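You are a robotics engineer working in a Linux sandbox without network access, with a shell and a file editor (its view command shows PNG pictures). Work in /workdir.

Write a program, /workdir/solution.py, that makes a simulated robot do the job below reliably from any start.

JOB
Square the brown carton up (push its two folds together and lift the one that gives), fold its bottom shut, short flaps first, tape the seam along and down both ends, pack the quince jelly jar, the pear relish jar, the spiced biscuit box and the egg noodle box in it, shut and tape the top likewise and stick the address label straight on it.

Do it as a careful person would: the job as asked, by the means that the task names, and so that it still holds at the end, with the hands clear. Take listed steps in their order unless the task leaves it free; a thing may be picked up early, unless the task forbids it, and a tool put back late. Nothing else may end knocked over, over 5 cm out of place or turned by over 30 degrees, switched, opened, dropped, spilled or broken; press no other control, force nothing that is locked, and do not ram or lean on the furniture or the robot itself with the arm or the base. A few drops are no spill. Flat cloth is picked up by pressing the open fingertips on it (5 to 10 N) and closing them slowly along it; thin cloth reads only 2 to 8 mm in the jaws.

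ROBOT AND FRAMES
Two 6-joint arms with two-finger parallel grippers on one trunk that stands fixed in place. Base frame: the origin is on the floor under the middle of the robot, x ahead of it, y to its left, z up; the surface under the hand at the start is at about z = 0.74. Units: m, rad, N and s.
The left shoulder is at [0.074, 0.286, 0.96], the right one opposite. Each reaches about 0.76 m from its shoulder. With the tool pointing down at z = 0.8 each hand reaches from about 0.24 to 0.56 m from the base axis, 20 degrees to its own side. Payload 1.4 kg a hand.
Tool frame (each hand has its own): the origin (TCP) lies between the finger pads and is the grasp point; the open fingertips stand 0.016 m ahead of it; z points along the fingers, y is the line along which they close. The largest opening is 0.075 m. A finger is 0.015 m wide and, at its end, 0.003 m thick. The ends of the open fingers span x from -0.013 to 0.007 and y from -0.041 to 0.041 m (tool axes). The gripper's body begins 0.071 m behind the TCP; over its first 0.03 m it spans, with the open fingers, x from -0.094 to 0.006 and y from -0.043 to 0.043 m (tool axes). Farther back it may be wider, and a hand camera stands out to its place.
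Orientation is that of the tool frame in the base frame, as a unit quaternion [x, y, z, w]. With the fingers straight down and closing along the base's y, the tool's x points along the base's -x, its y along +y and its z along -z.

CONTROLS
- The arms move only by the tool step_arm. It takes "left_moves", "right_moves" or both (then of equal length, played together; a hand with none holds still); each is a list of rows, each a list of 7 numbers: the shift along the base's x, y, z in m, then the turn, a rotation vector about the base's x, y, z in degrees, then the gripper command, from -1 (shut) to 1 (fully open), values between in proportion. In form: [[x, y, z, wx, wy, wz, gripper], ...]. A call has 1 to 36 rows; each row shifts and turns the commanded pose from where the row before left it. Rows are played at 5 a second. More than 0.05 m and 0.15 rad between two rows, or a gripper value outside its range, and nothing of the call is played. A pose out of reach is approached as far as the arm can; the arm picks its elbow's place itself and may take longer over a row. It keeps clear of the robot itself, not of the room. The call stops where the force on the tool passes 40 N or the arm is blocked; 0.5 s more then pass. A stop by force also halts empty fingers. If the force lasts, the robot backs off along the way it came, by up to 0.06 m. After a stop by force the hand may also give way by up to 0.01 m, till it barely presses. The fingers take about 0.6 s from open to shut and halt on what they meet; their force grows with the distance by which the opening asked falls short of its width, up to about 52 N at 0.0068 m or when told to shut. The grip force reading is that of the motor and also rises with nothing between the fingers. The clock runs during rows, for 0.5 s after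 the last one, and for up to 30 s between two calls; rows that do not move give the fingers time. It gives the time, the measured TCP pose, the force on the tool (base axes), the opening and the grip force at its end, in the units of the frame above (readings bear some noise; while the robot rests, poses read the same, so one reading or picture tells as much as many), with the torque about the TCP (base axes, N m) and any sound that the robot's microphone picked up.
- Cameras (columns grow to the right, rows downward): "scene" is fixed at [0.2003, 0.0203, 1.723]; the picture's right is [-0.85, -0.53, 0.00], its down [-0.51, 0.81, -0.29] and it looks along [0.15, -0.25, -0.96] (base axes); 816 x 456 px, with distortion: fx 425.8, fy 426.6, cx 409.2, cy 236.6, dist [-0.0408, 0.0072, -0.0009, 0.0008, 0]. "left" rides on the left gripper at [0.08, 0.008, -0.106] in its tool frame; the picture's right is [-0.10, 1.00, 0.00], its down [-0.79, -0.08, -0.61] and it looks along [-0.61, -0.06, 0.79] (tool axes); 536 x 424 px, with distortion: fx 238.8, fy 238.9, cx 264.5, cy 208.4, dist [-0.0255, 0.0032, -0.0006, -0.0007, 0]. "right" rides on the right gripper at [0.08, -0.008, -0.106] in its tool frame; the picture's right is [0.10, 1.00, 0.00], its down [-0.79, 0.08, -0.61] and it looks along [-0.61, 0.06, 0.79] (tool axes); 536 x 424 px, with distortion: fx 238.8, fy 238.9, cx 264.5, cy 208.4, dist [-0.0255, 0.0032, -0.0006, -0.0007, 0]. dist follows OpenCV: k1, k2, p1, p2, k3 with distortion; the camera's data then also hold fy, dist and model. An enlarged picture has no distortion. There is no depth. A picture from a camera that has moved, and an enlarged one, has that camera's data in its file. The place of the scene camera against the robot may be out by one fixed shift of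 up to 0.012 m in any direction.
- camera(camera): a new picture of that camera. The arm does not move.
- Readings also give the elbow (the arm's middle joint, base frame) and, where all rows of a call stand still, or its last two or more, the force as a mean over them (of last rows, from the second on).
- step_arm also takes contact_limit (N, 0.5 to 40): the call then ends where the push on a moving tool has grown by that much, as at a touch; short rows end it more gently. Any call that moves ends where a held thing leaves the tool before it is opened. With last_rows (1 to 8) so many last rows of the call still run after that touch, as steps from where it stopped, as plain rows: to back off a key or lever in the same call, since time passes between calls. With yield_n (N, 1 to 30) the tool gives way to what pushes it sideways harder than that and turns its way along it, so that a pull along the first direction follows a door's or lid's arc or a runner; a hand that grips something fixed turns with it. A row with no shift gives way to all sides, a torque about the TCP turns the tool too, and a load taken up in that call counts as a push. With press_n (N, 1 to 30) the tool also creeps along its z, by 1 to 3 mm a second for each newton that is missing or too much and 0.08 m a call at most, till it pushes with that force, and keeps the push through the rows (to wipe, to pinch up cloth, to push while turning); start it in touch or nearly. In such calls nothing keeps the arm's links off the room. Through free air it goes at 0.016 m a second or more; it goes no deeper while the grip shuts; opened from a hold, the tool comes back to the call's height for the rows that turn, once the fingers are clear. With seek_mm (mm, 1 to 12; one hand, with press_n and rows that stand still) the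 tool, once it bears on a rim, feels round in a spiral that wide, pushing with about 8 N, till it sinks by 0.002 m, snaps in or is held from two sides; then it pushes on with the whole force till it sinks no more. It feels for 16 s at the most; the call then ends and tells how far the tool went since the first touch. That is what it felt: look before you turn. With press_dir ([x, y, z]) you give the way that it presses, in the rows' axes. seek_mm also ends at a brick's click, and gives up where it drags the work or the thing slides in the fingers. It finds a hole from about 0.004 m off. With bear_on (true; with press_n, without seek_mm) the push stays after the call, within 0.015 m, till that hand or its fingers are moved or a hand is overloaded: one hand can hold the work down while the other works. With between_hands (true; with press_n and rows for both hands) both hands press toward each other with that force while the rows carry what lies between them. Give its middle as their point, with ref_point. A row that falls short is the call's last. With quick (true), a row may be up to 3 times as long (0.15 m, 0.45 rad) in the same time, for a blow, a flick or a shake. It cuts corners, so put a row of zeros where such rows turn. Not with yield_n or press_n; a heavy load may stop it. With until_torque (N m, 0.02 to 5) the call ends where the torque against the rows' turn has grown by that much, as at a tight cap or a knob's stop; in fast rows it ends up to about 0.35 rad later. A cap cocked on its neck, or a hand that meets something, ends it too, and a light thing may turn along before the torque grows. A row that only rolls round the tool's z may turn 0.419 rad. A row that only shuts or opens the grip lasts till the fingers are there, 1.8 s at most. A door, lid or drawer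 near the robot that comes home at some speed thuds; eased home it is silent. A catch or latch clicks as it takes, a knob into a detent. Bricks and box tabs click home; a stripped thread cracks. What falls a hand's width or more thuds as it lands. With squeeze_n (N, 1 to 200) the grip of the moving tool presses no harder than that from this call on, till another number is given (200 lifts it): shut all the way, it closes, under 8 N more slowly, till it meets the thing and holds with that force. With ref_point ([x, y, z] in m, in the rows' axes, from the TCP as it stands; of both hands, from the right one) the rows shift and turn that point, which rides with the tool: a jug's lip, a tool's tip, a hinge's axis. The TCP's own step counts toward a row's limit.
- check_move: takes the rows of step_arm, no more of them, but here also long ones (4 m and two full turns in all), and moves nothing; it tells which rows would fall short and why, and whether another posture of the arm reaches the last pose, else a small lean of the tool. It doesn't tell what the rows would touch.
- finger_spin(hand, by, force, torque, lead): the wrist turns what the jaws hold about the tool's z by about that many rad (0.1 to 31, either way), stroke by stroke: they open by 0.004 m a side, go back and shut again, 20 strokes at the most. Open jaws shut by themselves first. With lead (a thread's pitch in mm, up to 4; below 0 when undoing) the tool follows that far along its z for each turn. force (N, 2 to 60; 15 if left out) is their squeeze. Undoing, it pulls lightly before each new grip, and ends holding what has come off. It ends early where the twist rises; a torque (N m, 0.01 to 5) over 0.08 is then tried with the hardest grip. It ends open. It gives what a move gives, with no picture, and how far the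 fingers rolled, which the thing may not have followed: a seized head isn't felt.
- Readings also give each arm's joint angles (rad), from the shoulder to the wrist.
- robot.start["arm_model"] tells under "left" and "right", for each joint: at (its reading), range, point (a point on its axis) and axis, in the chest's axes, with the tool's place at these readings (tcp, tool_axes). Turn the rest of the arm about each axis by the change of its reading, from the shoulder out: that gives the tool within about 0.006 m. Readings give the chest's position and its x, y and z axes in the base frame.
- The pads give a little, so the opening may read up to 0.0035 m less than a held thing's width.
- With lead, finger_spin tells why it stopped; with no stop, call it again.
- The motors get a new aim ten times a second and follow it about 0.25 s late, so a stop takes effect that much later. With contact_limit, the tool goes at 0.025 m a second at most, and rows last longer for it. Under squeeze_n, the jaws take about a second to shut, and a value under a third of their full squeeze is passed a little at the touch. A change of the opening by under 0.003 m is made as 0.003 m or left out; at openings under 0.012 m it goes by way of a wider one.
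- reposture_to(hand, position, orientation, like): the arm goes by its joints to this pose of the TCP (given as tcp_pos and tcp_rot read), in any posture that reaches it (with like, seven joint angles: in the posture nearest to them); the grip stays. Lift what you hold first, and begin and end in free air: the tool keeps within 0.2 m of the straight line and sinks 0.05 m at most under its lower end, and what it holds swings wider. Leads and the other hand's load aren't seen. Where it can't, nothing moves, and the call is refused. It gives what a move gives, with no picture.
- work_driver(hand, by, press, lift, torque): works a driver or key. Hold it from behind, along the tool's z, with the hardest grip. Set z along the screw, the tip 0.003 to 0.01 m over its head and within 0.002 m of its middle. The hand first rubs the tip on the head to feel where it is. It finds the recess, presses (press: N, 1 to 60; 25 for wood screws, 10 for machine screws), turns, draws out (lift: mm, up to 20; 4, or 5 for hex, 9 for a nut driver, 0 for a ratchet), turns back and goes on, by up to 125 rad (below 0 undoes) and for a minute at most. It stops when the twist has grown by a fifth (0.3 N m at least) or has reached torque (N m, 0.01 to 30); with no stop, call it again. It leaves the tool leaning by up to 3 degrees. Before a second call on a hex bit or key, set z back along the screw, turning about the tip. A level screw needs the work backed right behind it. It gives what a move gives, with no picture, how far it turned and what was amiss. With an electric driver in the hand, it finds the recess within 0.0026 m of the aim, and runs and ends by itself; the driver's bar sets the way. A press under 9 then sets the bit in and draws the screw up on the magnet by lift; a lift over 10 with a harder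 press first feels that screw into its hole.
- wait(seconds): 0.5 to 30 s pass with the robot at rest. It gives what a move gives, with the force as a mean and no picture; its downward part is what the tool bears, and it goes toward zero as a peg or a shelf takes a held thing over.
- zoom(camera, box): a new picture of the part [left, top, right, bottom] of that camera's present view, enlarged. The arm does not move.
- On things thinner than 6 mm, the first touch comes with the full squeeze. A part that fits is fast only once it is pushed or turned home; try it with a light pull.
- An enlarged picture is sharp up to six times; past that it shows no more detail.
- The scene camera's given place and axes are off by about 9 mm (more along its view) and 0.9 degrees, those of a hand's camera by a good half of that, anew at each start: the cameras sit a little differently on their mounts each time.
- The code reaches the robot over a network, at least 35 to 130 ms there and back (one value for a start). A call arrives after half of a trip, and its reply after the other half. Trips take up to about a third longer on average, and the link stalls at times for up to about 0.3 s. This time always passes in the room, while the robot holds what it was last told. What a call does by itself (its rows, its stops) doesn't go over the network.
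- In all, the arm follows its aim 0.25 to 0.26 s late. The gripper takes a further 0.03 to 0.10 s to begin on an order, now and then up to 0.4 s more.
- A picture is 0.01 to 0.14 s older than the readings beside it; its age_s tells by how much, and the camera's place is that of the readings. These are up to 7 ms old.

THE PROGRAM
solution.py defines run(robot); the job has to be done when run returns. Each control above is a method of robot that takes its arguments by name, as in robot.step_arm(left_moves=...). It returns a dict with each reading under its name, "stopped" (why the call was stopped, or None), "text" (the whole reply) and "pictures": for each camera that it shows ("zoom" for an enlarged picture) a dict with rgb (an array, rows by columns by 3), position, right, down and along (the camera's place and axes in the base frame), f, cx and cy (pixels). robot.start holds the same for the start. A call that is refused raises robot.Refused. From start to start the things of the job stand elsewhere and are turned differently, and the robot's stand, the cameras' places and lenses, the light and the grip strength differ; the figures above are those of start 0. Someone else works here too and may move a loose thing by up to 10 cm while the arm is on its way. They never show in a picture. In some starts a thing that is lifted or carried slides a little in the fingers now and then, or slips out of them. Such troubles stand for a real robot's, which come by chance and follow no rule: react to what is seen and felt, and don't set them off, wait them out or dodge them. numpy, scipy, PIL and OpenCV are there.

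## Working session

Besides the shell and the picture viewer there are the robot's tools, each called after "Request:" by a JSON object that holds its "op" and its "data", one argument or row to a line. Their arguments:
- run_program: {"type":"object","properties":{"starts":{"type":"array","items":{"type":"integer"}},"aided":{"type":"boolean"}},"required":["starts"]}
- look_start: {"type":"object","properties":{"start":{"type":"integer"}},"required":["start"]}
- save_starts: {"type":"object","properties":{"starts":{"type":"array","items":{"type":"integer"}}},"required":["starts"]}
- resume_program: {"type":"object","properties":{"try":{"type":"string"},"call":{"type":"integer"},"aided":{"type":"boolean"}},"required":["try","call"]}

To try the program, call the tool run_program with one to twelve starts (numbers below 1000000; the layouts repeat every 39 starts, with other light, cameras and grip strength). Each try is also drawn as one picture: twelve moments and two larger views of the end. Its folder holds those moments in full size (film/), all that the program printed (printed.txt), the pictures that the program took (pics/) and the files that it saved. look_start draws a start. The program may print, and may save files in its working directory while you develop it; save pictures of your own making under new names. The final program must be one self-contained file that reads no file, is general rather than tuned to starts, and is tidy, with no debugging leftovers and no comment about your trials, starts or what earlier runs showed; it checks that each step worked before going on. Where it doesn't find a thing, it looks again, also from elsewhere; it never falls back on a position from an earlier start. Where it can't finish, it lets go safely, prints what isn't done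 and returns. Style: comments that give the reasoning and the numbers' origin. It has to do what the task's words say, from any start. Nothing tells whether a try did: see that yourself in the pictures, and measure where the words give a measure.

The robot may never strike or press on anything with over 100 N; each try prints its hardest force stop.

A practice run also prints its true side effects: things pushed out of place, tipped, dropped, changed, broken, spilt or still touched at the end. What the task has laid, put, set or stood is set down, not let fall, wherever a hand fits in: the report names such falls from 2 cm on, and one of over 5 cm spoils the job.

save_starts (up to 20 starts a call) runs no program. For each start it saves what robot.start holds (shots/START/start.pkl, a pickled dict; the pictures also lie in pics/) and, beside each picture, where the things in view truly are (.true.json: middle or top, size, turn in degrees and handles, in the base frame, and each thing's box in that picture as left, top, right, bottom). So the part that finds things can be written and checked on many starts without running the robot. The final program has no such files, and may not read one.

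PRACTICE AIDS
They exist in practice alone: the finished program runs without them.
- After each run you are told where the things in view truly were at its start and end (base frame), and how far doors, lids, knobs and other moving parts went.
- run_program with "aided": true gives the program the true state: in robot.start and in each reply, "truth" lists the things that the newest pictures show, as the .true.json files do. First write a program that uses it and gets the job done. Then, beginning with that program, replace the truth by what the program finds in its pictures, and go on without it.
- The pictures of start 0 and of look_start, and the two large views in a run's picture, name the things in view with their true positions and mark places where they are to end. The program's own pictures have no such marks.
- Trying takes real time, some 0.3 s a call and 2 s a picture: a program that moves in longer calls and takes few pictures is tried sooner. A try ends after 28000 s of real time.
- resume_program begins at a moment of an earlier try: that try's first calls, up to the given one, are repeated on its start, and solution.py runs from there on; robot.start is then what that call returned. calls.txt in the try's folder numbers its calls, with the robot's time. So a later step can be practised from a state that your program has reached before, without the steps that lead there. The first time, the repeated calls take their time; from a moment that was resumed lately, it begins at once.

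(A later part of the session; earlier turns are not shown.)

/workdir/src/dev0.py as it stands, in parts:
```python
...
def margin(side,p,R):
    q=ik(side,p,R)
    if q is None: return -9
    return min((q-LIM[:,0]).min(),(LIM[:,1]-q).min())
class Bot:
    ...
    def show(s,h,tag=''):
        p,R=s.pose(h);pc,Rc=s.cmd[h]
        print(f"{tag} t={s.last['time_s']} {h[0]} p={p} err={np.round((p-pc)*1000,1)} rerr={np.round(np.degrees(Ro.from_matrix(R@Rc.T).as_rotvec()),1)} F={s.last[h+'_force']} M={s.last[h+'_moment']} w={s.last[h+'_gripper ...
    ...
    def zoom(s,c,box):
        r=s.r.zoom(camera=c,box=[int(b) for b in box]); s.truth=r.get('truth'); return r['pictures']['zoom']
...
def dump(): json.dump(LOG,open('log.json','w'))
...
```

```bash
cd /workdir; cat > src/a_math.py <<'E'
import math

import cv2
import numpy as np
from scipy.optimize import least_squares
from scipy.spatial.transform import Rotation

X, Y, Z = np.eye(3)
TABLE = 0.74
BOARD = TABLE + 0.008  # top of the two wooden boards


class Trouble(Exception):
    """A step cannot be done; the text says which."""


# ---------------------------------------------------------------- geometry

def vec(*values):
    return np.array(values, float)


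def norm(v):
    return float(np.linalg.norm(v))


def unit(v):
    return np.asarray(v, float) / np.linalg.norm(v)


def cross(a, b):
    return np.array([a[1] * b[2] - a[2] * b[1], a[2] * b[0] - a[0] * b[2], a[0] * b[1] - a[1] * b[0]])


def turn(rotvec):
    return cv2.Rodrigues(np.asarray(rotvec, float))[0]


def rot(axis, degrees):
    return turn(unit(axis) * math.radians(degrees))


def rotvec(R):
    return Rotation.from_matrix(R).as_rotvec()


def cos(degrees):
    return math.cos(math.radians(degrees))


def sin(degrees):
    return math.sin(math.radians(degrees))


def heading(v):
    return math.degrees(math.atan2(v[1], v[0]))


def wrap(degrees, period=360):
    return (degrees + period / 2) % period - period / 2


def axes(z, x=None, y=None):
    """Right-handed axes with this z, and x or y as near as can be to the given one."""
    z = unit(z)
    if x is None:
        x = cross(y, z)
    x = unit(x - z * np.dot(x, z))
    return np.column_stack([x, cross(z, x), z])


class Pose:
    """A frame: origin p and axes R. pose @ pose chains frames, pose @ points places points."""

    def __init__(self, p=(0, 0, 0), R=np.eye(3)):
        self.p, self.R = np.array(p, float), np.array(R, float)

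    def __matmul__(self, other):
        if isinstance(other, Pose):
            return Pose(self.p + self.R @ other.p, self.R @ other.R)
        return self.p + np.asarray(other, float) @ self.R.T

    def __add__(self, shift):
        return Pose(self.p + shift, self.R)

    def __sub__(self, shift):
        return Pose(self.p - shift, self.R)

    def inv(self):
        return Pose(-self.p @ self.R, self.R.T)

    def toward(self, other, share):
        return Pose(self.p + share * (other.p - self.p), turn(share * rotvec(other.R @ self.R.T)) @ self.R)

    def turned(self, R, about):
        return Pose(about + R @ (self.p - about), R @ self.R)


# ---------------------------------------------------------------- arm model
# Lengths and joint ranges are those of robot.start["arm_model"], whose third joint is fixed
# and left out here. side is +1 for the right arm and -1 for the left, its mirror image.

RANGE = np.array([[-2.583, 3.019], [-1.536, 2.059], [0.035, 3.054],
                  [-1.536, 1.536], [0.035, 3.107], [-2.059, 2.059]])
UPPER_ARM, FOREARM, WRIST = vec(0, 0, 0.264), vec(-0.06, 0, 0.245), vec(0, 0, 0.074)
HAND = vec(0.044, 0, 0.1664)  # from the fifth joint to the TCP, tool axes
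TIP = vec(-0.003, 0, 0.016)  # middle of the fingers' ends, tool axes


def chain(side, q):
    """A point on each joint's axis, the axes, and the tool's pose."""
    R = turn(side * q[0] * Z)
    at = vec(0.06, -0.3 * side, 0.96)
    points, spins = [at], [side * Z]
    at = at + 0.02 * R[:, 0]
    for angle, link in zip(q[1:4], (UPPER_ARM, FOREARM, WRIST)):
        points.append(at)
        spins.append(R[:, 1])
        R = R @ turn(angle * Y)
        at = at + R @ link
    spins.append(side * R[:, 0])
    R = R @ turn(side * (q[4] - math.pi / 2) * X)
    spins.append(side * R[:, 2])
    R = R @ turn(side * q[5] * Z)
    return np.array(points + [at, at]), np.array(spins), Pose(at + R @ HAND, R)


def forward(side, q):
    return chain(side, q)[2]


def inverse(side, pose):
    """The joint angles of a tool pose (elbow up), or None beyond the arm's length."""
    w = pose.p - pose.R @ HAND - vec(0.06, -0.3 * side, 0.96)
    azimuth = math.atan2(w[1], w[0])
    R = turn(-azimuth * Z) @ pose.R
    pitch = math.atan2(R[0, 2], R[2, 2])
    out = math.hypot(w[0], w[1]) - 0.02 - WRIST[2] * math.sin(pitch)
    up = w[2] - WRIST[2] * math.cos(pitch)
    a, b = UPPER_ARM[2], math.hypot(FOREARM[0], FOREARM[2])
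    bend = (out * out + up * up - a * a - b * b) / (2 * a * b)
    if abs(bend) > 1:
        return None
    bend = math.acos(bend)
    q2 = math.atan2(out, up) - math.atan2(b * math.sin(bend), a + b * math.cos(bend))
    q3 = bend + math.atan2(-FOREARM[0], FOREARM[2])
    level = vec(math.cos(pitch), 0, -math.sin(pitch))
    return vec(side * azimuth, q2, q3, wrap(pitch - q2 - q3, 2 * math.pi),
               math.acos(min(1, max(-1, side * R[1, 2]))),
               side * math.atan2(cross(level, R[:, 0]) @ R[:, 2], level @ R[:, 0]))


def joint_torques(side, q, loads):
    """Torques at the joints of forces given as (point in tool axes, force in base axes)."""
    points, spins, tool = chain(side, q)
    torques = np.zeros(6)
    for at, force in loads:
        torques += (spins * np.cross(tool @ at - points, force)).sum(1)
    return torques


def own_weight(side, q):
    """Torques of the arm's weight, from rough link masses (kg) at the links' middles."""
    points, spins, tool = chain(side, q)
    middles = [*(points[1:4] + points[2:5]) / 2, points[4], tool @ vec(-0.035, 0, -0.09)]
    torques = np.zeros(6)
    for last, (mass, at) in enumerate(zip((1.4, 1.0, 0.46, 0.35, 0.65), middles), 2):
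        torques[:last] += (spins * np.cross(at - points, -9.81 * mass * Z)).sum(1)[:last]
    return torques
E
cat > src/b_rig.py <<'E'


# ---------------------------------------------------------------- driving the arms
# Each joint is a spring between its aim and its reading, with dry friction. These figures
# follow from how far the readings trail the aims under known loads. Leading the aim by
# torque / stiffness makes a hand rest where it is wanted and push with a chosen force.

STIFFNESS = vec(80, 80, 80, 10, 10, 10)  # N m / rad
FRICTION = vec(0.35, 0.75, 0.55, 0.06, 0.065, 0.047)  # N m
FLEX = np.radians([0.05, 0.05, 0.08, 0.45, 0.45, 0.45])  # rad / N m, beyond what the motors read
PLAY = math.radians(0.26)  # slack of the first joint; weight takes up that of the others
WIDEST = 0.075


class Arm:
    """One arm. Poses and joint angles are true ones unless their name says read or aim."""

    def __init__(self, name):
        self.name, self.side = name, 1 if name == "right" else -1
        self.offset = np.zeros(6)  # true minus read joint angles, found by calibrate()
        self.mount = None  # the hand camera in tool axes
        self.carried = []  # weight of what is held, as loads for joint_torques
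        self.lead, self.trim, self.slack = np.zeros(6), np.zeros(6), 0.0
        self.aim = self.goal = self.grip = None

    def take_reading(self, reply):
        self.read = np.delete(np.array(reply[self.name + "_joint angles"], float), 2)
        self.read_pose = Pose(reply[self.name + "_tcp_pos"],
                              Rotation.from_quat(reply[self.name + "_tcp_rot"]).as_matrix())
        self.width = reply[self.name + "_gripper_width"]

    def sag(self, q):
        weight = own_weight(self.side, q) + joint_torques(self.side, q, self.carried)
        return FLEX * weight + vec(self.slack, 0, 0, 0, 0, 0)

    @property
    def q(self):
        return self.read + self.offset + self.sag(self.read)

    @property
    def pose(self):
        return forward(self.side, self.q)

    @property
    def tip(self):
        return self.pose @ TIP

    @property
    def target(self):
        return forward(self.side, self.goal)

    def forget_aim(self):
        """After a stop the robot aims at where it stands."""
        self.aim, self.goal = self.read_pose, self.q
        self.lead, self.trim, self.push = np.zeros(6), np.zeros(6), np.zeros(6)

    def room(self, q):
        """How far (rad) the nearest joint is from its end."""
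        if q is None:
            return -9.0
        return min((q - self.offset - RANGE[:, 0]).min(), (RANGE[:, 1] - q + self.offset).min())

    def solve(self, pose):
        q = inverse(self.side, pose)
        if self.room(q) < -0.03:
            raise Trouble(f"the {self.name} hand cannot reach {np.round(pose.p, 2)}")
        return q

    def line(self, *poses, step=0.025, rows=1):
        """Joint angles, one set a row, along straight lines through the poses."""
        path, start = [], self.target
        for end in poses:
            count = math.ceil(max(rows, norm(end.p - start.p) / step, norm(rotvec(end.R @ start.R.T)) / (4 * step)))
            path += [self.solve(start.toward(end, k / count)) for k in range(1, count + 1)]
            start = end
        return path

    def aim_for(self, q, push):
        """The aim that brings the joints to q while they exert the torques push."""
        moved = q - self.goal
        self.lead = np.clip(self.lead + 3 * moved, -FRICTION / STIFFNESS, FRICTION / STIFFNESS)
        self.slack = float(np.clip(self.slack - moved[0], -PLAY, PLAY))
        self.goal, self.push = q, push
        torques = push - joint_torques(self.side, q, self.carried)
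        aim = q - self.offset - self.sag(q) + torques / STIFFNESS + FLEX * push + self.lead + self.trim
        aim = np.clip(aim, RANGE[:, 0] + 0.004, RANGE[:, 1] - 0.004)
        aim[2] = max(aim[2], 0.27)  # short of the stretched elbow, where two postures meet
        return forward(self.side, aim)

    def strain(self):
        """Torques that the joints exert on what the hand touches, from how far they trail."""
        trail = inverse(self.side, self.aim) - self.read - self.lead - self.trim
        return trail * STIFFNESS + joint_torques(self.side, self.read, self.carried)

    def felt(self, at=TIP):
        """The force that the hand exerts at a point given in tool axes."""
        points, spins, tool = chain(self.side, self.q)
        levers = np.cross(spins, tool @ at - points)
        return np.linalg.lstsq(levers / FRICTION[:, None], self.strain() / FRICTION, rcond=None)[0]


class Rig:
    """The robot: plays paths of true joint angles and takes pictures with true camera poses."""

    def __init__(self, robot):
        self.robot = robot
        self.left, self.right = self.arms = Arm("left"), Arm("right")
        for arm in self.arms:
            arm.take_reading(robot.start)
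            arm.forget_aim()
            arm.grip = WIDEST
            arm.mount = arm.read_pose.inv() @ View(robot.start["pictures"][arm.name]).pose
        self.scene = View(robot.start["pictures"]["scene"]).pose
        self.scene_error = Pose()

    def play(self, paths, forces=None, grips=None, **options):
        """Play {arm: path} together; False if the robot stopped on the way.

        forces maps an arm to the (point in tool axes, force) that it exerts at the path's end,
        or to a list of these, one a row. grips maps an arm to its opening (m) at the end."""
        count = max(map(len, paths.values()))
        tracks = {}
        for arm, path in paths.items():
            force, push0, grip0 = (forces or {}).get(arm), arm.push, arm.grip
            arm.grip = (grips or {}).get(arm, grip0)
            tracks[arm] = [(arm.aim, grip0)]
            for k in range(count):
                q, share = path[min(k, len(path) - 1)], (k + 1) / count
                if isinstance(force, list):
                    push = joint_torques(arm.side, q, [force[min(k, len(force) - 1)]])
                else:
                    push = (1 - share) * push0 + share * joint_torques(arm.side, q, [force] if force else [])
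                tracks[arm].append((arm.aim_for(q, push), grip0 + share * (arm.grip - grip0)))
            arm.aim = tracks[arm][-1][0]
        rows = {arm: [] for arm in paths}
        for k in range(count):
            steps = {arm: (t[k + 1][0].p - t[k][0].p, rotvec(t[k + 1][0].R @ t[k][0].R.T))
                     for arm, t in tracks.items()}
            # A row may be 0.05 m and 0.15 rad long at the most.
            parts = max(1 + int(max(norm(shift) / 0.048, norm(spin) / 0.145)) for shift, spin in steps.values())
            for arm, (shift, spin) in steps.items():
                grip = min(1.0, max(-1.0, 2 * tracks[arm][k + 1][1] / WIDEST - 1))
                rows[arm] += [[*(shift / parts).tolist(), *np.degrees(spin / parts).tolist(), float(grip)]] * parts
        for first in range(0, len(next(iter(rows.values()))), 36):
            moves = {arm.name + "_moves": r[first:first + 36] for arm, r in rows.items()}
            reply = self.reply = self.robot.step_arm(**moves, **options)
            for arm in self.arms:
                arm.take_reading(reply)
            if reply["stopped"] or "out of reach" in reply["text"]:
                for arm in paths:
                    arm.forget_aim()
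                return False
        return True

    def move(self, arm, *poses, force=None, grip=None, step=0.025, rows=1, **options):
        """Straight lines of one hand; force is exerted at the fingertips."""
        return self.play({arm: arm.line(*poses, step=step, rows=rows)},
                         None if force is None else {arm: (TIP, force)},
                         None if grip is None else {arm: grip}, **options)

    def settle(self, *arms):
        """In free air, work off what friction has left between the goal and the hand."""
        for _ in range(3):
            off = [arm for arm in arms if norm(arm.pose.p - arm.target.p) > 0.0012]
            if not off:
                return
            for arm in off:
                arm.trim = np.clip(arm.trim + arm.goal - arm.q, -0.04, 0.04)
            self.play({arm: [arm.goal] * 2 for arm in off})

    def look(self, arm=None, box=None):
        """A picture by a hand's camera or, with no arm, the scene's; enlarged if box is given."""
        name = arm.name if arm else "scene"
        if box is None:
            reply = self.robot.camera(camera=name)
        else:
            reply, name = self.robot.zoom(camera=name, box=[int(round(b)) for b in box]), "zoom"
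        view = View(reply["pictures"][name], arm)
        if arm:
            view.pose = arm.pose @ arm.mount
        else:
            view.pose = self.scene_error @ view.pose
        return view


def joint_line(side, start, end, step=0.035):
    """Joint angles, one set a row, on the straight way in joint space; eased at both ends."""
    probes = [forward(side, start + (end - start) * k / 8) for k in range(9)]
    length = sum(max(norm(a.p - b.p), norm(rotvec(a.R @ b.R.T)) / 3.6) for a, b in zip(probes, probes[1:]))
    count = math.ceil(length / step) + 2
    speeds = np.minimum(1, np.minimum(np.arange(count) + 1, count - np.arange(count)) / 2.5)
    return [start + (end - start) * share for share in np.cumsum(speeds) / speeds.sum()]


# ---------------------------------------------------------------- pictures

class View:
    """A picture with its camera's pose (x right, y down, z along) and lens."""

    def __init__(self, picture, arm=None):
        self.rgb, self.arm = np.ascontiguousarray(picture["rgb"]), arm
        U, _, W = np.linalg.svd(np.column_stack([picture["right"], picture["down"], picture["along"]]))
        self.pose = Pose(picture["position"], U @ W)
        self.f = picture["f"]
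        self.K = np.array([[self.f, 0, picture["cx"]], [0, picture.get("fy", self.f), picture["cy"]], [0, 0, 1]])
        self.dist = np.array(picture.get("dist", np.zeros(5)), float)
        self.size = self.rgb.shape[1::-1]
        if arm:
            self.q, self.width = arm.q - arm.offset, arm.width

    def project(self, points):
        """Pixels of base-frame points; far outside the picture for points that it cannot show."""
        c = (np.asarray(points, float) - self.pose.p) @ self.pose.R
        x, y = c[..., 0] / np.maximum(c[..., 2], 1e-3), c[..., 1] / np.maximum(c[..., 2], 1e-3)
        k1, k2, p1, p2, k3 = self.dist
        r2 = np.minimum(x * x + y * y, 3.0)  # the lens model holds within the field of view only
        radial = 1 + r2 * (k1 + r2 * (k2 + r2 * k3))
        xc, yc = np.clip(x, -2, 2), np.clip(y, -2, 2)
        u = x * radial + 2 * p1 * xc * yc + p2 * (r2 + 2 * xc * xc)
        v = y * radial + 2 * p2 * xc * yc + p1 * (r2 + 2 * yc * yc)
        return np.stack([self.K[0, 0] * u + self.K[0, 2], self.K[1, 1] * v + self.K[1, 2]], -1)

    def sight(self, pixels):
        """Lines of sight through pixels in the camera's axes, with z = 1."""
        flat = cv2.undistortPoints(np.asarray(pixels, float).reshape(-1, 1, 2), self.K, self.dist).reshape(-1, 2)
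        return np.column_stack([flat, np.ones(len(flat))])

    def on_level(self, pixels, z):
        rays = self.sight(pixels) @ self.pose.R.T
        return self.pose.p + rays * ((z - self.pose.p[2]) / rays[:, 2])[:, None]
E
cat > src/c_calib.py <<'E'


# ---------------------------------------------------------------- calibration
# The joints' zeros are out by a few degrees, which puts a hand some 2 cm off. Pictures of the
# table from a few postures of each arm pin them down, and the three cameras' mounts as well.

# Outline of the open gripper in its own camera's picture, with a margin.
OWN_GRIPPER = np.array([[200, 155], [45, 285], [40, 350], [100, 424], [450, 424], [495, 335], [455, 265],
                        [340, 150], [305, 175], [305, 295], [225, 295], [235, 175]])


def features(view):
    """Lines of sight, RootSIFT descriptors and colours of a picture's features."""
    grey = cv2.cvtColor(view.rgb, cv2.COLOR_RGB2GRAY)
    grey = (255 * (grey / 255) ** 0.7).astype(np.uint8)  # lifts the faint pattern of the table
    mask = np.full(grey.shape, 255, np.uint8)
    if view.arm:
        cv2.fillPoly(mask, [OWN_GRIPPER], 0)
    sift = cv2.SIFT_create(2500, contrastThreshold=0.01, enable_precise_upscale=True)
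    keys, words = sift.detectAndCompute(grey, mask)
    pixels = np.array([k.pt for k in keys])
    column, row = pixels.astype(int).T
    return view.sight(pixels), np.sqrt(words / words.sum(1, keepdims=True)), cv2.blur(view.rgb, (5, 5))[row, column]


def pair_up(words_a, words_b):
    """Indices of features that are each other's clearly best match."""
    alike = words_a @ words_b.T
    best = alike.argmax(1)
    second, first = np.sqrt(np.maximum(2 - 2 * np.partition(alike, -2, axis=1)[:, -2:], 0)).T
    good = (first < 0.8 * second) & (alike.argmax(0)[best] == np.arange(len(best)))
    return np.nonzero(good)[0], best[good]


class Survey:
    """Bundle adjustment of the views.

    Unknowns: for each arm 6 joint offsets and the shift and turn of its camera (12 each), the
    shift and turn of the scene camera (6), and 6 small joint errors for each view."""

    def __init__(self, views):
        self.views = views
        self.given = [view.pose for view in views]
        self.x = np.zeros(30 + 6 * len(views))
        # Spreads: from the stated errors of joints and mounts, and the joints' play.
        arm = [0.04] * 6 + [0.003] * 3 + [0.005] * 3
        self.spread = np.array(arm * 2 + [0.008] * 3 + [0.012] * 3 + [0.002] * 6 * len(views))
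        self.sights, words, self.colours = zip(*map(features, views))
        pairs = [(i, j, *pair_up(words[i], words[j])) for i in range(len(views)) for j in range(i)]
        self.matches = np.array([(i, a, j, b) for i, j, As, Bs in pairs if len(As) >= 10 for a, b in zip(As, Bs)])

    def cameras(self, x):
        """Camera places, axes, and the derivatives of their shifts and turns by x."""
        places, frames, slopes = [], [], np.zeros((len(self.views), 6, len(x)))
        for k, view in enumerate(self.views):
            if view.arm:
                at, own = 6 + 6 * view.arm.side, 30 + 6 * k
                points, spins, tool = chain(view.arm.side, view.q + x[at:at + 6] + x[own:own + 6])
                pose = tool @ self.shifted(view.arm.mount, x[at + 6:at + 12])
                joints = np.hstack([np.cross(spins, pose.p - points), spins]).T
                slopes[k, :, at:at + 6] = slopes[k, :, own:own + 6] = joints
                slopes[k, :, at + 6:at + 12] = np.kron(np.eye(2), tool.R)
            else:
                pose = self.shifted(self.given[k], x[24:30])
                slopes[k, :, 24:30] = np.eye(6)
            places.append(pose.p)
            frames.append(pose.R)
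        return np.array(places), np.array(frames), slopes

    @staticmethod
    def shifted(pose, by):
        return Pose(pose.p + by[:3], turn(by[3:]) @ pose.R)

    def rough(self):
        """Fit the joint offsets so that matched lines of sight meet; keep the matches that do."""
        i, a, j, b = self.matches.T
        sight_a, sight_b = (np.array([unit(self.sights[v][k]) for v, k in zip(vs, ks)]) for vs, ks in ((i, a), (j, b)))
        free = np.r_[0:6, 12:18]

        def misses(offsets):
            self.x[free] = offsets
            places, frames, _ = self.cameras(self.x)
            ray_a, ray_b = np.einsum("nij,nj->ni", frames[i], sight_a), np.einsum("nij,nj->ni", frames[j], sight_b)
            base = places[j] - places[i]
            side_a, side_b = np.cross(base, ray_a), np.cross(base, ray_b)
            return 240 * (side_a * ray_b).sum(1) / np.sqrt((side_a ** 2 + side_b ** 2).sum(1) + 1e-9)

        offsets = np.zeros(12)
        for pixels in (15, 6, 3):
            offsets = least_squares(lambda o: np.r_[misses(o), o / 0.03], offsets, loss="cauchy", f_scale=pixels).x
        self.matches = self.matches[np.abs(misses(offsets)) < 7]

    def tracks(self):
        """Groups of (view, feature) that show one and the same point."""
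        group = {}
        for i, a, j, b in self.matches.tolist():
            one, other = group.setdefault((i, a), [(i, a)]), group.setdefault((j, b), [(j, b)])
            if not {v for v, _ in one} & {v for v, _ in other}:
                one += other
                group.update((seen, one) for seen in other)
        return [t for t in {id(t): t for t in group.values()}.values() if len(t) >= 3]

    def adjust(self):
        """Gauss-Newton on the pixel errors; returns how many features fit in each view."""
        tracks = self.tracks()
        view, point = np.array([(v, n) for n, t in enumerate(tracks) for v, _ in t]).T
        sight = np.array([self.sights[v][k] for t in tracks for v, k in t])
        focal = np.array([v.f for v in self.views])[view]
        # Points on the green table, or on the tan boards and flat carton, have a known height.
        red, green, _ = np.array([np.mean([self.colours[v][k] for v, k in t], 0) for t in tracks]).T
        level = np.where(red > 1.15 * green, BOARD + 0.0015, TABLE)
        level_spread = np.where(red > 1.15 * green, 0.003, 0.002)

        def summed(values):
            total = np.zeros((len(tracks),) + values.shape[1:])
            np.add.at(total, point, values)
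            return total

        places, frames, _ = self.cameras(self.x)
        rays = np.einsum("nij,nj->ni", frames[view], sight / np.linalg.norm(sight, axis=1)[:, None])
        across = np.eye(3) - rays[:, :, None] * rays[:, None, :]
        P = np.linalg.solve(summed(across) + 1e-9 * np.eye(3), summed(across @ places[view][:, :, None]))[..., 0]
        for pixels in (8, 8, 5, 5, 3, 3, 2, 2, 1.5, 1, 1, 1, 0.7, 0.7, 0.7, 0.7):
            places, frames, slopes = self.cameras(self.x)
            away = P[point] - places[view]
            c = np.einsum("nji,nj->ni", frames[view], away)
            error = (c[:, :2] / c[:, 2:] - sight[:, :2]) * focal[:, None]
            size = np.linalg.norm(error, axis=1)
            weight = (c[:, 2] > 0.05) / (1 + (size / pixels) ** 2) / 0.4 ** 2  # features are good to 0.4 px
            lens = np.concatenate([np.broadcast_to(np.eye(2), (len(c), 2, 2)), -(c[:, :2] / c[:, 2:])[..., None]], 2)
            by_point = lens @ frames[view].transpose(0, 2, 1) * (focal / c[:, 2])[:, None, None]
            by_camera = np.concatenate([-by_point, np.cross(by_point, away[:, None])], 2)
            H_point = summed(np.einsum("n,nai,naj->nij", weight, by_point, by_point)) + 10 * np.eye(3)
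            g_point = summed(np.einsum("n,nai,na->ni", weight, by_point, error))
            if pixels <= 1:
                height = P[:, 2] - level
                flat = (np.abs(height) < 0.012) & (P[:, 0] > 0.22) & (P[:, 0] < 0.9) & (np.abs(P[:, 1]) < 0.8)
                pull = flat / (level_spread ** 2 + height ** 2)
                H_point[:, 2, 2] += pull
                g_point[:, 2] += pull * height
            by_x = np.einsum("nai,nij->naj", by_camera, slopes[view]) * np.sqrt(weight)[:, None, None]
            mixed = summed(np.einsum("nai,naj->nij", by_point * np.sqrt(weight)[:, None, None], by_x))
            solved = np.linalg.solve(H_point, mixed)
            by_x = by_x.reshape(-1, len(self.x))
            H = by_x.T @ by_x - np.tensordot(mixed, solved, ((0, 1), (0, 1))) + np.diag(self.spread ** -2)
            g = (by_x.T @ (error * np.sqrt(weight)[:, None]).ravel() - np.einsum("tij,ti->j", solved, g_point)
                 + self.x / self.spread ** 2)
            step = -np.linalg.solve(H, g)
            P -= np.linalg.solve(H_point, g_point[..., None])[..., 0] + solved @ step
            self.x += step
        self.doubt = np.linalg.inv(H)
        self.points = P[summed(size < 1) >= 3]
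        return np.bincount(view[size < 1], minlength=len(self.views))

    def apply(self, rig):
        places, frames, _ = self.cameras(self.x)
        for view, given, place, frame in zip(self.views, self.given, places, frames):
            view.pose = Pose(place, frame)
            if not view.arm:
                rig.scene_error = view.pose @ given.inv()
        for arm in rig.arms:
            at = 6 + 6 * arm.side
            arm.offset, arm.mount = self.x[at:at + 6].copy(), self.shifted(arm.mount, self.x[at + 6:at + 12])
            arm.goal = arm.goal + arm.offset
E
cat > tools/lib.py <<'E'
import glob,sys,pickle,json,time,os
for _f in sorted(glob.glob('/workdir/src/[a-y]_*.py')): exec(compile(open(_f).read(),_f,'exec'))
np.set_printoptions(precision=4,suppress=True,linewidth=170)
E
cat > tools/t_cal.py <<'E'
exec(open('/workdir/tools/lib.py').read())
D,S=pickle.load(open('runs/015_start28/views.pkl','rb'))
class R_: start=S
def build(ks):
    rig=Rig(R_); views=[]
    for k in ks:
        d=D[k]
        if d['h']=='scene': views.append(View(d['pic'])); continue
        arm=getattr(rig,d['h']); arm.read=np.delete(d['q'],2); arm.slack=-PLAY*np.sign(inverse(arm.side,Pose(*d['cmd']))[0]-arm.read[0])
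        views.append(View(d['pic'],arm))
    return rig,views
def cal(ks):
    rig,views=build(ks); t=time.time(); s=Survey(views); t1=time.time(); s.rough(); t2=time.time(); c=s.adjust(); s.apply(rig)
    print('t',round(t1-t,1),round(t2-t1,1),round(time.time()-t2,1),c)
    for a in rig.arms: print(a.name,np.degrees(a.offset),a.mount.p)
    return rig,s
def tests(side):
    return [inverse(side,Pose((x,y*side,z),R)) for x,y,z,R in ((0.4,-0.3,0.78,np.diag([-1.,1,-1])),(0.4,-0.0,0.78,np.diag([-1.,1,-1])),(0.4,-0.55,0.78,np.diag([-1.,1,-1])@rot(Z,90)),(0.45,-0.15,1.0,axes(X,x=-Z)),(0.45,0.15,0.85,axes(vec(0.7,0.7*side,-1),x=-Z)))]
if __name__=='__main__':
    full,s=cal([0]+list(range(1,23))+list(range(26,48)))
    pickle.dump((s.x,s.points),open('view/full.pkl','wb'))
    print('own rms deg',np.degrees(s.x[30:].reshape(-1,6).std(0)))
    for st in range(3):
        rig,s2=cal([0]+list(range(1+st,23,3))+list(range(26+st,48,3)))
        for a,b in zip(rig.arms,full.arms):
            print('  ',[np.round(1000*(forward(a.side,q+a.offset).p-forward(a.side,q+b.offset).p),1) for q in tests(a.side)])
        print('   sd',np.degrees(np.sqrt(np.diag(s2.doubt))[[0,1,2,3,4,5,12,13,14,15,16,17]]))
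E
python3 tools/t_cal.py
```

```text
t 5.9 4.0 6.1 [381  81 255 369 308  84 244 211 223 374 179 183 337 303 350 308  75 427 232 320 266 182  94 214 240 250 380 364 206 312 106 284 183 458 478 114 317 198 152 238 211 181
 279 194 258]
left [ 2.53   -0.5033 -0.2566 -1.2302  2.2533  0.6108] [ 0.0768  0.014  -0.1081]
right [-0.8826  0.2565 -0.1835  2.788   1.8393  0.0946] [ 0.0794 -0.0115 -0.1116]
own rms deg [0.1307 0.1003 0.0971 0.1015 0.0833 0.0926]
t 1.3 0.9 0.4 [157  76 124 123  91 130  71 115  80  96 158 157  89  71  68 111 139]
left [ 2.7894 -0.1247 -0.5274 -1.1542  2.2279  0.5234] [ 0.0779  0.0141 -0.11  ]
right [-1.0465 -0.27    0.1715  2.7562  1.6464  0.2169] [ 0.0791 -0.0112 -0.1106]
   [array([ 0.3, -1.6, -1.3]), array([-1.5, -1.5, -1.9]), array([ 1.5, -1.5, -1.6]), array([ 0.3, -2.5, -1. ]), array([-1.9, -2. , -2.2])]
   [array([-0.7, -0.3,  1.9]), array([ 0.3, -0.5,  2.7]), array([-0.5, -0.3,  2.5]), array([-1. , -1.4,  1.2]), array([ 0.4, -1.1,  3. ])]
   sd [0.1241 0.1693 0.2314 0.1628 0.1058 0.2899 0.1251 0.1827 0.3359 0.2451 0.0901 0.3065]
t 1.2 0.6 0.4 [216 114  31 116 102 177 176 110  84 236  31 277 204 115 196]
left [ 2.5897 -0.6178 -0.0944 -1.2945  2.3142  0.7967] [ 0.0766  0.0146 -0.1082]
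right [-0.873   0.1401 -0.1087  2.8753  1.8488  0.0466] [ 0.0796 -0.0116 -0.1116]
   [array([-0.5, -0.3,  0.1]), array([-0.4, -0.2,  0.2]), array([-0.4, -0.4,  0.2]), array([-0.7,  0. , -0.1]), array([-0.7, -0.1,  0.2])]
   [array([-0.5, -0. ,  0.5]), array([-0.4, -0.2,  0.7]), array([-0.4,  0.3,  0.6]), array([-0.4, -0.2, -0. ]), array([-0.3, -0.3,  0.5])]
   sd [0.1021 0.1449 0.1666 0.1363 0.086  0.3013 0.1187 0.1409 0.2901 0.248  0.0826 0.2927]
t 1.2 1.0 0.4 [217 229 133 242 214 171  69 136 117 133 172 240 101 132 116]
left [ 2.5068 -0.5823 -0.1204 -1.3108  2.3447  0.6431] [ 0.0765  0.0141 -0.1081]
right [-0.8824  0.3384 -0.3928  2.9384  1.6269  0.0553] [ 0.0791 -0.0114 -0.111 ]
   [array([-0.3,  0.4,  0. ]), array([0.2, 0.4, 0. ]), array([-0.5,  0.2,  0.1]), array([-0.4,  0.7, -0.1]), array([0.2, 0.5, 0.1])]
   [array([0.5, 0.6, 0.2]), array([-0.2,  0.6,  0.3]), array([0.7, 0.2, 0.3]), array([0.7, 1. , 0.3]), array([-0.2,  0.7,  0.2])]
   sd [0.1057 0.1638 0.2094 0.1609 0.0888 0.3068 0.1205 0.1663 0.2749 0.2097 0.1105 0.2944]
```

```bash
cd /workdir; python3 - <<'E'
exec(open('/workdir/tools/lib.py').read())
# choose survey poses: random search for a spread of joint angles with the table in view
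rng=np.random.default_rng(3)
x,P=pickle.load(open('view/full.pkl','rb'))
D,S=pickle.load(open('runs/015_start28/views.pkl','rb'))
class R_: start=S
rig=Rig(R_); arm=rig.right
def ok(q):
    T=forward(1,q); C=T@arm.mount; al=C.R[:,2]-0.3*C.R[:,1]
    pts=T@np.array([[0,0,0.016],[0.1,0,-0.1],[-0.1,0,-0.08],[-0.04,0.06,-0.07],[-0.04,-0.06,-0.07]])
    if pts[:,2].min()<0.92 or pts[:,0].max()>0.5 or pts[:,0].min()<0.22 or pts[:,1].max()>0.15 or al[2]>-0.6 or C.p[2]>1.15 or arm.room(q)<0.1: return False
    at=C.p+al*(0.74-C.p[2])/al[2]
    return 0.33<at[0]<0.62 and -0.35<at[1]<0.05
cand=[]
while len(cand)<400:
    q=np.radians(np.round(vec(rng.uniform(-35,65),rng.uniform(-35,60),rng.uniform(45,145),rng.uniform(-60,82),rng.uniform(35,145),rng.uniform(-100,100))/5)*5)
    if ok(q): cand.append(q)
def info(q):
    pts,sp,T=chain(1,q); C=T@arm.mount
    J=np.zeros((6,18)); J[:,:6]=np.hstack([np.cross(sp,C.p-pts),sp]).T; J[:,6:12]=np.kron(np.eye(2),T.R)
    J[:3,12:15]=np.eye(3); J[:,15:]=np.hstack([np.cross(np.eye(3),C.p-vec(.45,-.1,.75)),np.eye(3)]).T
    N=J[:,:6]@J[:,:6].T*0.002**2+np.diag([0.0008**2]*3+[0.002**2]*3)
    return J.T@np.linalg.inv(N)@J
I=[info(q) for q in cand]
P0=np.diag(np.array([0.04]*6+[0.003]*3+[0.005]*3+[0.01,0.01,0.001,0.004,0.004,0.02])**-2.)
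DN=np.diag([-1.,1,-1])
TS=[]
for p,R in (((0.4,-0.3,0.78),DN),((0.4,0,0.78),DN),((0.4,-0.55,0.78),DN@rot(Z,90)),((0.45,-0.15,1.0),axes(X,x=-Z)),((0.45,0.15,0.85),axes(vec(.7,.7,-1),x=-Z))):
    pts,sp,T=chain(1,inverse(1,Pose(p,R))); J=np.zeros((3,18)); J[:,:6]=np.cross(sp,T.p-pts).T; J[:,12:15]=np.eye(3); J[:,15:]=np.cross(np.eye(3),T.p-vec(.45,-.1,.75)).T; TS.append(J)
TS=np.vstack(TS)
def order(sel):
    import itertools
    best=None
    for s0 in sel:
        o=[s0]; rest=[s for s in sel if s!=s0]; L=0
        while rest:
            d=[np.abs((cand[s]-cand[o[-1]])*vec(1.5,1.5,1,.8,.8,.8)).max() for s in rest]; k=int(np.argmin(d)); L+=d[k]; o.append(rest.pop(k))
        if best is None or L<best[0]: best=(L,o)
    return best
def cost(sel): return 1000*math.sqrt(np.trace(TS@np.linalg.inv(P0+sum(I[s] for s in sel))@TS.T)/5)+0.02*order(sel)[0]
sel=list(range(8)); c=cost(sel)
for it in range(6000):
    s=list(sel); s[rng.integers(8)]=int(rng.integers(len(cand)))
    if len(set(s))==8 and (c2:=cost(s))<c: sel,c=s,c2
L,o=order(sel); print(c,L)
for a,b in zip(o,o[1:]+o[-1:]):
    T=forward(1,cand[a]); print(np.degrees(cand[a]).round().astype(int).tolist(),T.p,(T@arm.mount).p,'low',min((forward(1,q)@np.array([[0,0,.016],[.1,0,-.1],[-.1,0,-.08]]))[:,2].min() for q in joint_line(1,cand[a],cand[b])).round(3))
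E
```

```text
1.3681758373125756 7.225663103256524
[-25, -20, 120, 60, 60, -80] [ 0.3115 -0.3669  0.9967] [ 0.238  -0.4673  1.043 ] low 0.933
[30, 35, 75, 80, 115, -65] [ 0.4317 -0.2083  0.9473] [ 0.4393 -0.2311  1.0779] low 0.928
[55, 25, 105, 75, 135, -100] [ 0.3517 -0.142   0.9386] [ 0.3774 -0.0702  1.0473] low 0.921
[60, 0, 135, 10, 135, -55] [ 0.3391 -0.1028  0.9426] [ 0.2649 -0.18    1.0212] low 0.934
[55, 45, 50, 80, 120, 35] [0.3627 0.0254 0.9521] [0.2477 0.0139 1.0174] low 0.939
[30, 15, 90, 80, 110, 90] [ 0.3441 -0.1539  0.9651] [ 0.2879 -0.0579  1.0376] low 0.918
[-10, 5, 130, 15, 35, 85] [ 0.4053 -0.1969  0.9746] [ 0.3244 -0.2248  1.0762] low 0.919
[-35, 25, 105, 80, 50, 70] [ 0.3503 -0.334   0.9438] [ 0.3715 -0.364   1.0714] low 0.927
```

```bash
cd /workdir; cat >> src/c_calib.py <<'E'


# Postures (degrees) for the survey, the same for both arms: every joint takes a wide range of
# angles, the table stays in view, and the hand keeps 0.09 m above the tallest thing on it.
SURVEY = np.radians([[-25, -20, 120, 60, 60, -80], [30, 35, 75, 80, 115, -65], [55, 25, 105, 75, 135, -100],
                     [60, 0, 135, 10, 135, -55], [55, 45, 50, 80, 120, 35], [30, 15, 90, 80, 110, 90],
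                     [-10, 5, 130, 15, 35, 85], [-35, 25, 105, 80, 50, 70]])
PARKED = np.radians([-55, -10, 100, 75, 90, 0])  # out to the side, clear of the work and of the scene camera


def calibrate(rig):
    """Find the joint offsets and camera mounts; returns the views with their true poses."""
    rig.play({arm: joint_line(arm.side, arm.goal, PARKED) for arm in rig.arms})
    views = [rig.look()]
    for arm in rig.arms:
        for q in SURVEY:
            rig.play({arm: joint_line(arm.side, arm.goal, q, step=0.04) + [q]})
            views.append(rig.look(arm))
        rig.play({arm: joint_line(arm.side, arm.goal, PARKED)})
    survey = Survey(views)
    survey.rough()
    fitting = survey.adjust()
    print("calibration:", fitting, np.degrees(survey.x[:6]).round(2), np.degrees(survey.x[12:18]).round(2))
    survey.apply(rig)
    rig.landmarks = survey.points
    return views
E
cat > src/z_dev.py <<'E'


# ================================================================ dev harness
import json, os, pickle, sys, types, traceback, time
np.set_printoptions(precision=4, suppress=True, linewidth=170)
DOWN = np.diag([-1., 1, -1])


class Proxy:
    def __init__(s, robot):
        s.r, s.start, s.n, s.T, s.t, s.Refused = robot, robot.start, 0, {}, robot.start['time_s'], robot.Refused
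        s.note(robot.start)

    def note(s, rep):
        s.now = {x['name'].replace('brown carton ', ''): x for x in rep.get('truth') or []}
        s.T.update(s.now); s.t = rep.get('time_s', s.t)

    def __getattr__(s, name):
        def call(**kw):
            rep = getattr(s.r, name)(**kw); s.n += 1; s.note(rep)
            t = rep['text']
            if rep.get('stopped'): print(f'   [{s.n}] STOP', rep['stopped'][:150])
            if 'out of reach' in t and name == 'step_arm':
                i = t.index('out of reach'); print(f'   [{s.n}] SHORT', t[max(0, i - 12):i + 170].replace('\n', ' '))
            for l in t.split('\n'):
                if any(k in l for k in ('sound', 'heard', 'thud', 'click', 'microphone')): print(f'   [{s.n}] SOUND', l[:150])
            return rep
        return call


def _register():
    m = sys.modules.setdefault('sol', types.ModuleType('sol'))
    for k, v in list(globals().items()):
        if isinstance(v, type) and v.__module__ in (__name__, 'builtins', 'sol') and k not in dir(__builtins__):
            v.__module__ = 'sol'; setattr(m, k, v)


def ck(name, rig, st=None):
    _register(); r = rig.robot; rig.robot = None
    pickle.dump((rig, st, r.n, r.T), open(f'ck_{name}.pkl', 'wb')); rig.robot = r
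    print(f'== ck {name} call {r.n} t={r.t}')


def begin(robot, path=None):
    global PX
    PX = Proxy(robot); _register()
    if path and robot.start['time_s'] > 0:
        rig, st, PX.n, T = pickle.load(open('/workdir/runs/' + path, 'rb')); rig.robot = PX; PX.T = {**T, **PX.T}
        return rig, st
    return Rig(PX), None


def tg(name):
    x = PX.now.get(name)
    return x and {k: x[k] for k in x if k in ('centre', 'yaw', 'tilt', 'handles', 'foot_top_z', 'now')}


def tr(tag=''):
    s = f'{tag} [{PX.n}]'; x = PX.now.get('brown carton')
    if x: s += f" C={x['centre']} yaw={x['yaw']} tilt={x['tilt']}"
    for n, x in sorted(PX.now.items()):
        if 'now' in x: s += f" {''.join(w[0] for w in n.split())}={x['now']:.0f}"
    print(s)


def show(arm, tag='', at=TIP):
    print(f'{tag} [{PX.n}] {arm.name[0]} p={arm.pose.p} err={np.round(1000 * (arm.pose.p - arm.target.p), 1)} '
          f'rerr={np.degrees(rotvec(arm.pose.R @ arm.target.R.T)).round(1)} F={arm.felt(at).round(1)} w={arm.width}')


def jgo(rig, arm, pose, grip=None, **kw):
    return rig.play({arm: joint_line(arm.side, arm.goal, arm.solve(pose), **kw)}, grips=None if grip is None else {arm: grip})


def zoom_at(rig, p, half, arm=None, tag=None):
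    v = View(PX.start['pictures'][arm.name if arm else 'scene']) if not hasattr(rig, 'proto') else rig.proto[arm.name if arm else 'scene']
    v.pose = arm.pose @ arm.mount if arm else rig.scene_error @ rig.scene
    u = v.project(p); hh = half * v.f / ((np.asarray(p) - v.pose.p) @ v.pose.R[:, 2]); W, H = v.size; hh = min(hh, H / 2); hw = hh * W / H
    u = np.clip(u, (hw, hh), (W - hw, H - hh))
    z = rig.look(arm, [u[0] - hw, u[1] - hh, u[0] + hw, u[1] + hh])
    if tag: keep(z, tag)
    return z


def keep(view, tag):
    cv2.imwrite(f'k{PX.n:03d}_{tag}.jpg', view.rgb[..., ::-1], [cv2.IMWRITE_JPEG_QUALITY, 92]); return view


def eye_pose(arm, eye, at):
    best = None
    for a in range(0, 360, 15):
        T = Pose(eye, axes(np.asarray(at) - eye, x=X + 0.01 * Y) @ rot(Z, a)) @ arm.mount.inv(); q = inverse(arm.side, T)
        if q is None: continue
        m = min(arm.room(q), 0.4) - 0.1 * abs(q[5])
        if best is None or m > best[0]: best = m, T
    return best[1]
E
cat > mk.sh <<'E'
#!/bin/bash
# mk.sh exp/file.py : library + dev harness + experiment -> solution.py
cd /workdir; cat src/[a-y]_*.py src/z_dev.py "$@" > solution.py; python3 -m py_compile solution.py && echo built
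E
cat > exp/gun0.py <<'E'
ROLLER=vec(0.143,-0.052,0)
GUNW=5.7
def gwork(d,th):
    u=-d*cos(th)-Z*sin(th); v=-d*sin(th)+Z*cos(th)
    return np.column_stack([u,v,cross(u,v)])
def ggrasp(al,sg,u0=-0.06,w0=0): return Pose((u0,-0.0175,w0),axes(vec(sin(al),0,-cos(al)),x=sg*vec(cos(al),0,sin(al))))
def gunpose():
    g=PX.T['blue tape gun']; return Pose(g['centre'],rot(Z,g['yaw']))
def shut(rig,arm,to,rows):
    rig.play({arm:[arm.goal]*rows},grips={arm:to})
E
cat > exp/e8.py <<'E'
def run(robot):
    rig,st=begin(robot); L,R=rig.arms
    rig.proto={k:View(v) for k,v in robot.start['pictures'].items()}
    G=gunpose()
    views=calibrate(rig); ck('cal',rig,views)
    sil=[]
    cam=(rig.scene_error@rig.scene).p
    p=vec(0.47,-0.2,0.95); view=unit(p-cam); z=unit(X-view*view[0])
    for g in (0.075,0):
      for roll in (-90,0,90):
        T=Pose(p,axes(z,x=view)@rot(Z,roll)); jgo(rig,R,T,grip=g); rig.settle(R); show(R)
        sil.append((zoom_at(rig,p-0.11*z,0.16,tag='sil'),R.pose,g))
    jgo(rig,R,Pose((0.35,-0.45,0.95),DOWN),grip=0.05)
    _register(); pickle.dump(sil,open('sil.pkl','wb'))
    gr=ggrasp(0,-1,-0.065,-0.002); T=G@gr
    rig.move(R,T+0.1*Z); rig.move(R,T+0.05*Z); rig.settle(R); rig.move(R,T,step=0.015); rig.settle(R); show(R); keep(rig.look(R),'gun')
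    shut(rig,R,0.02,6); shut(rig,R,0,2); show(R,'shut'); print(tg('blue tape gun'))
    R.carried=[(gr.inv()@vec(0.0,0,0),-GUNW*Z)]
    rig.move(R,T+0.04*Z,step=0.01); show(R,'lift'); print(tg('blue tape gun'),R.strain())
    c=G@vec(0.03,0.01,0); G2=G.turned(rot(Z,35-heading(G.R[:,0])),c); T=G2@gr
    rig.move(R,T+0.04*Z); show(R); print(R.strain()); rig.move(R,T,step=0.008); R.carried=[]; shut(rig,R,0,2); show(R,'down'); shut(rig,R,0.05,6); rig.move(R,T+0.07*Z); keep(rig.look(R),'gun'); print(tg('blue tape gun'),G2.p)
    G2=gunpose(); gr=ggrasp(0,1,-0.065,-0.002); T=G2@gr
    jgo(rig,R,T+0.07*Z); rig.settle(R); rig.move(R,T,step=0.015); rig.settle(R); keep(rig.look(R),'gun')
    shut(rig,R,0.02,6); shut(rig,R,0,2); show(R,'shut'); print(tg('blue tape gun'))
    R.carried=[(gr.inv()@vec(0.0,0,0),-GUNW*Z)]
    rig.move(R,T+0.07*Z,step=0.015); show(R,'lift'); print(tg('blue tape gun'),R.strain())
    W=Pose((0.47,-0.3,0.85),gwork(Y,90))@Pose(-ROLLER)
    jgo(rig,R,W@gr); rig.settle(R); show(R,'up'); print(tg('blue tape gun'),W.p,R.strain())
    ck('gun',rig,gr)
    for th in (45,0,-0.1):
        W=Pose((0.47,-0.3,0.9),gwork(Y,th))@Pose(-ROLLER)
        jgo(rig,R,W@gr); rig.settle(R); show(R,'th'); print(tg('blue tape gun'),W.p,R.strain())
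    zoom_at(rig,W@ROLLER,0.08,tag='head')
E
./mk.sh exp/gun0.py exp/e8.py
```

```text
built
```

Request:
{"op": "run_program", "data": {
  "starts": [28],
  "aided": true
}}

```text
start 28: the program crashed; ended at 65 s after 36 calls; force stops 0; side effects: none; picture: runs/016_start28/film.png
truly, at the start (base frame, m): quince jelly jar middle [0.365, 0.137, 0.782], turned -95.0 degrees; brown carton inside top [0.434, -0.153, 0.811], turned -115.0 degrees; pear relish jar middle [0.358, 0.042, 0.782], turned -95.0 degrees; spiced biscuit box middle [0.45, 0.135, 0.776], turned -95.0 degrees; egg noodle box middle [0.442, 0.025, 0.781], turned -95.0 degrees; address label middle [0.566, 0.073, 0.823], turned -95.0 degrees; brown carton back bottom flap middle [0.342, -0.259, 0.75], turned to 0.0 degrees (shut 90.0, open 0.0); brown carton back wall middle [0.419, -0.294, 0.75], turned to 178.0 degrees (shut 90.0, open 0.0); brown carton front bottom flap middle [0.398, -0.136, 0.742], turned to 0.0 degrees (shut 90.0, open 0.0); brown carton left bottom flap middle [0.413, -0.113, 0.748], turned to 0.0 degrees (shut 90.0, open 0.0); brown carton left wall middle [0.486, -0.146, 0.748], turned to 2.0 degrees (shut 90.0, open 0.0); brown carton back top flap middle [0.496, -0.33, 0.75], turned to 0.0 degrees (shut 90.0, open 0.0); brown carton front top flap middle [0.552, -0.207, 0.742], turned to 0.0 degrees (shut 90.0, open 0.0); brown carton left top flap middle [0.56, -0.18, 0.748], turned to 0.0 degrees (shut 90.0, open 0.0); blue tape gun middle [0.475, -0.551, 0.777], turned -11.0 degrees; parts board middle [0.491, 0.079, 0.744], turned -95.0 degrees
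truly, at the end (base frame, m): quince jelly jar middle [0.365, 0.137, 0.782], turned -95.0 degrees; brown carton inside top [0.434, -0.153, 0.811], turned -115.0 degrees; pear relish jar middle [0.358, 0.042, 0.782], turned -95.0 degrees; spiced biscuit box middle [0.45, 0.135, 0.776], turned -95.0 degrees; egg noodle box middle [0.442, 0.025, 0.781], turned -95.0 degrees; address label middle [0.566, 0.073, 0.823], turned -95.0 degrees; brown carton right bottom flap middle [0.334, -0.286, 0.744], turned to -0.0 degrees (shut 90.0, open 0.0); brown carton back bottom flap middle [0.342, -0.259, 0.75], turned to 0.0 degrees (shut 90.0, open 0.0); brown carton right wall middle [0.407, -0.319, 0.744], turned to 2.0 degrees (shut 90.0, open 0.0); blue tape gun middle [0.475, -0.551, 0.777], turned -11.0 degrees; parts board middle [0.476, -0.552, 0.744], turned -101.0 degrees; brown carton back wall middle [0.419, -0.294, 0.75], turned to 178.0 degrees (shut 90.0, open 0.0); brown carton right top flap middle [0.481, -0.353, 0.744], turned to -0.0 degrees (shut 90.0, open 0.0); brown carton back top flap middle [0.496, -0.33, 0.75], turned to 0.0 degrees (shut 90.0, open 0.0)
truly, parts that move: brown carton back bottom flap turns from 90 (shut) to 0 (open) degrees: 0 at the start, 0 to 0 on the way, 0 at the end; brown carton back wall turns from 90 (shut) to 0 (open) degrees: 178 at the start, 178 to 178 on the way, 178 at the end; brown carton front bottom flap turns from 90 (shut) to 0 (open) degrees: 0 at the start, 0 to 0 on the way, 0 at the end; brown carton left bottom flap turns from 90 (shut) to 0 (open) degrees: 0 at the start, 0 to 0 on the way, 0 at the end; brown carton left wall turns from 90 (shut) to 0 (open) degrees: 2 at the start, 2 to 2 on the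 way, 2 at the end; brown carton back top flap turns from 90 (shut) to 0 (open) degrees: 0 at the start, 0 to 0 on the way, 0 at the end; brown carton front top flap turns from 90 (shut) to 0 (open) degrees: 0 at the start, 0 to 0 on the way, 0 at the end; brown carton left top flap turns from 90 (shut) to 0 (open) degrees: 0 at the start, 0 to 0 on the way, 0 at the end
calibration: [157  32  20  22  51 105  36 114   6 115  56  68 113 147  97  84  52] [ 2.55 -0.32 -0.19 -1.21  1.99  0.7 ] [-1.03  0.23 -0.38  3.07  1.73 -0.16]
== ck cal call 36 t=64.6
Traceback (most recent call last):
  File "solution.py", line 706, in run
    T=Pose(p,axes(z,x=view)@rot(Z,roll)); jgo(rig,R,T,grip=g); rig.settle(R); show(R)
                                          ~~~^^^^^^^^^^^^^^^^
  File "solution.py", line 661, in jgo
    return rig.play({arm: joint_line(arm.side, arm.goal, arm.solve(pose), **kw)}, grips=None if grip is None else {arm: grip})
                                                         ~~~~~~~~~^^^^^^
  File "solution.py", line 235, in solve
    raise Trouble(f"the {self.name} hand cannot reach {np.round(pose.p, 2)}")
sol.Trouble: the right hand cannot reach [ 0.47 -0.2   0.95]
```

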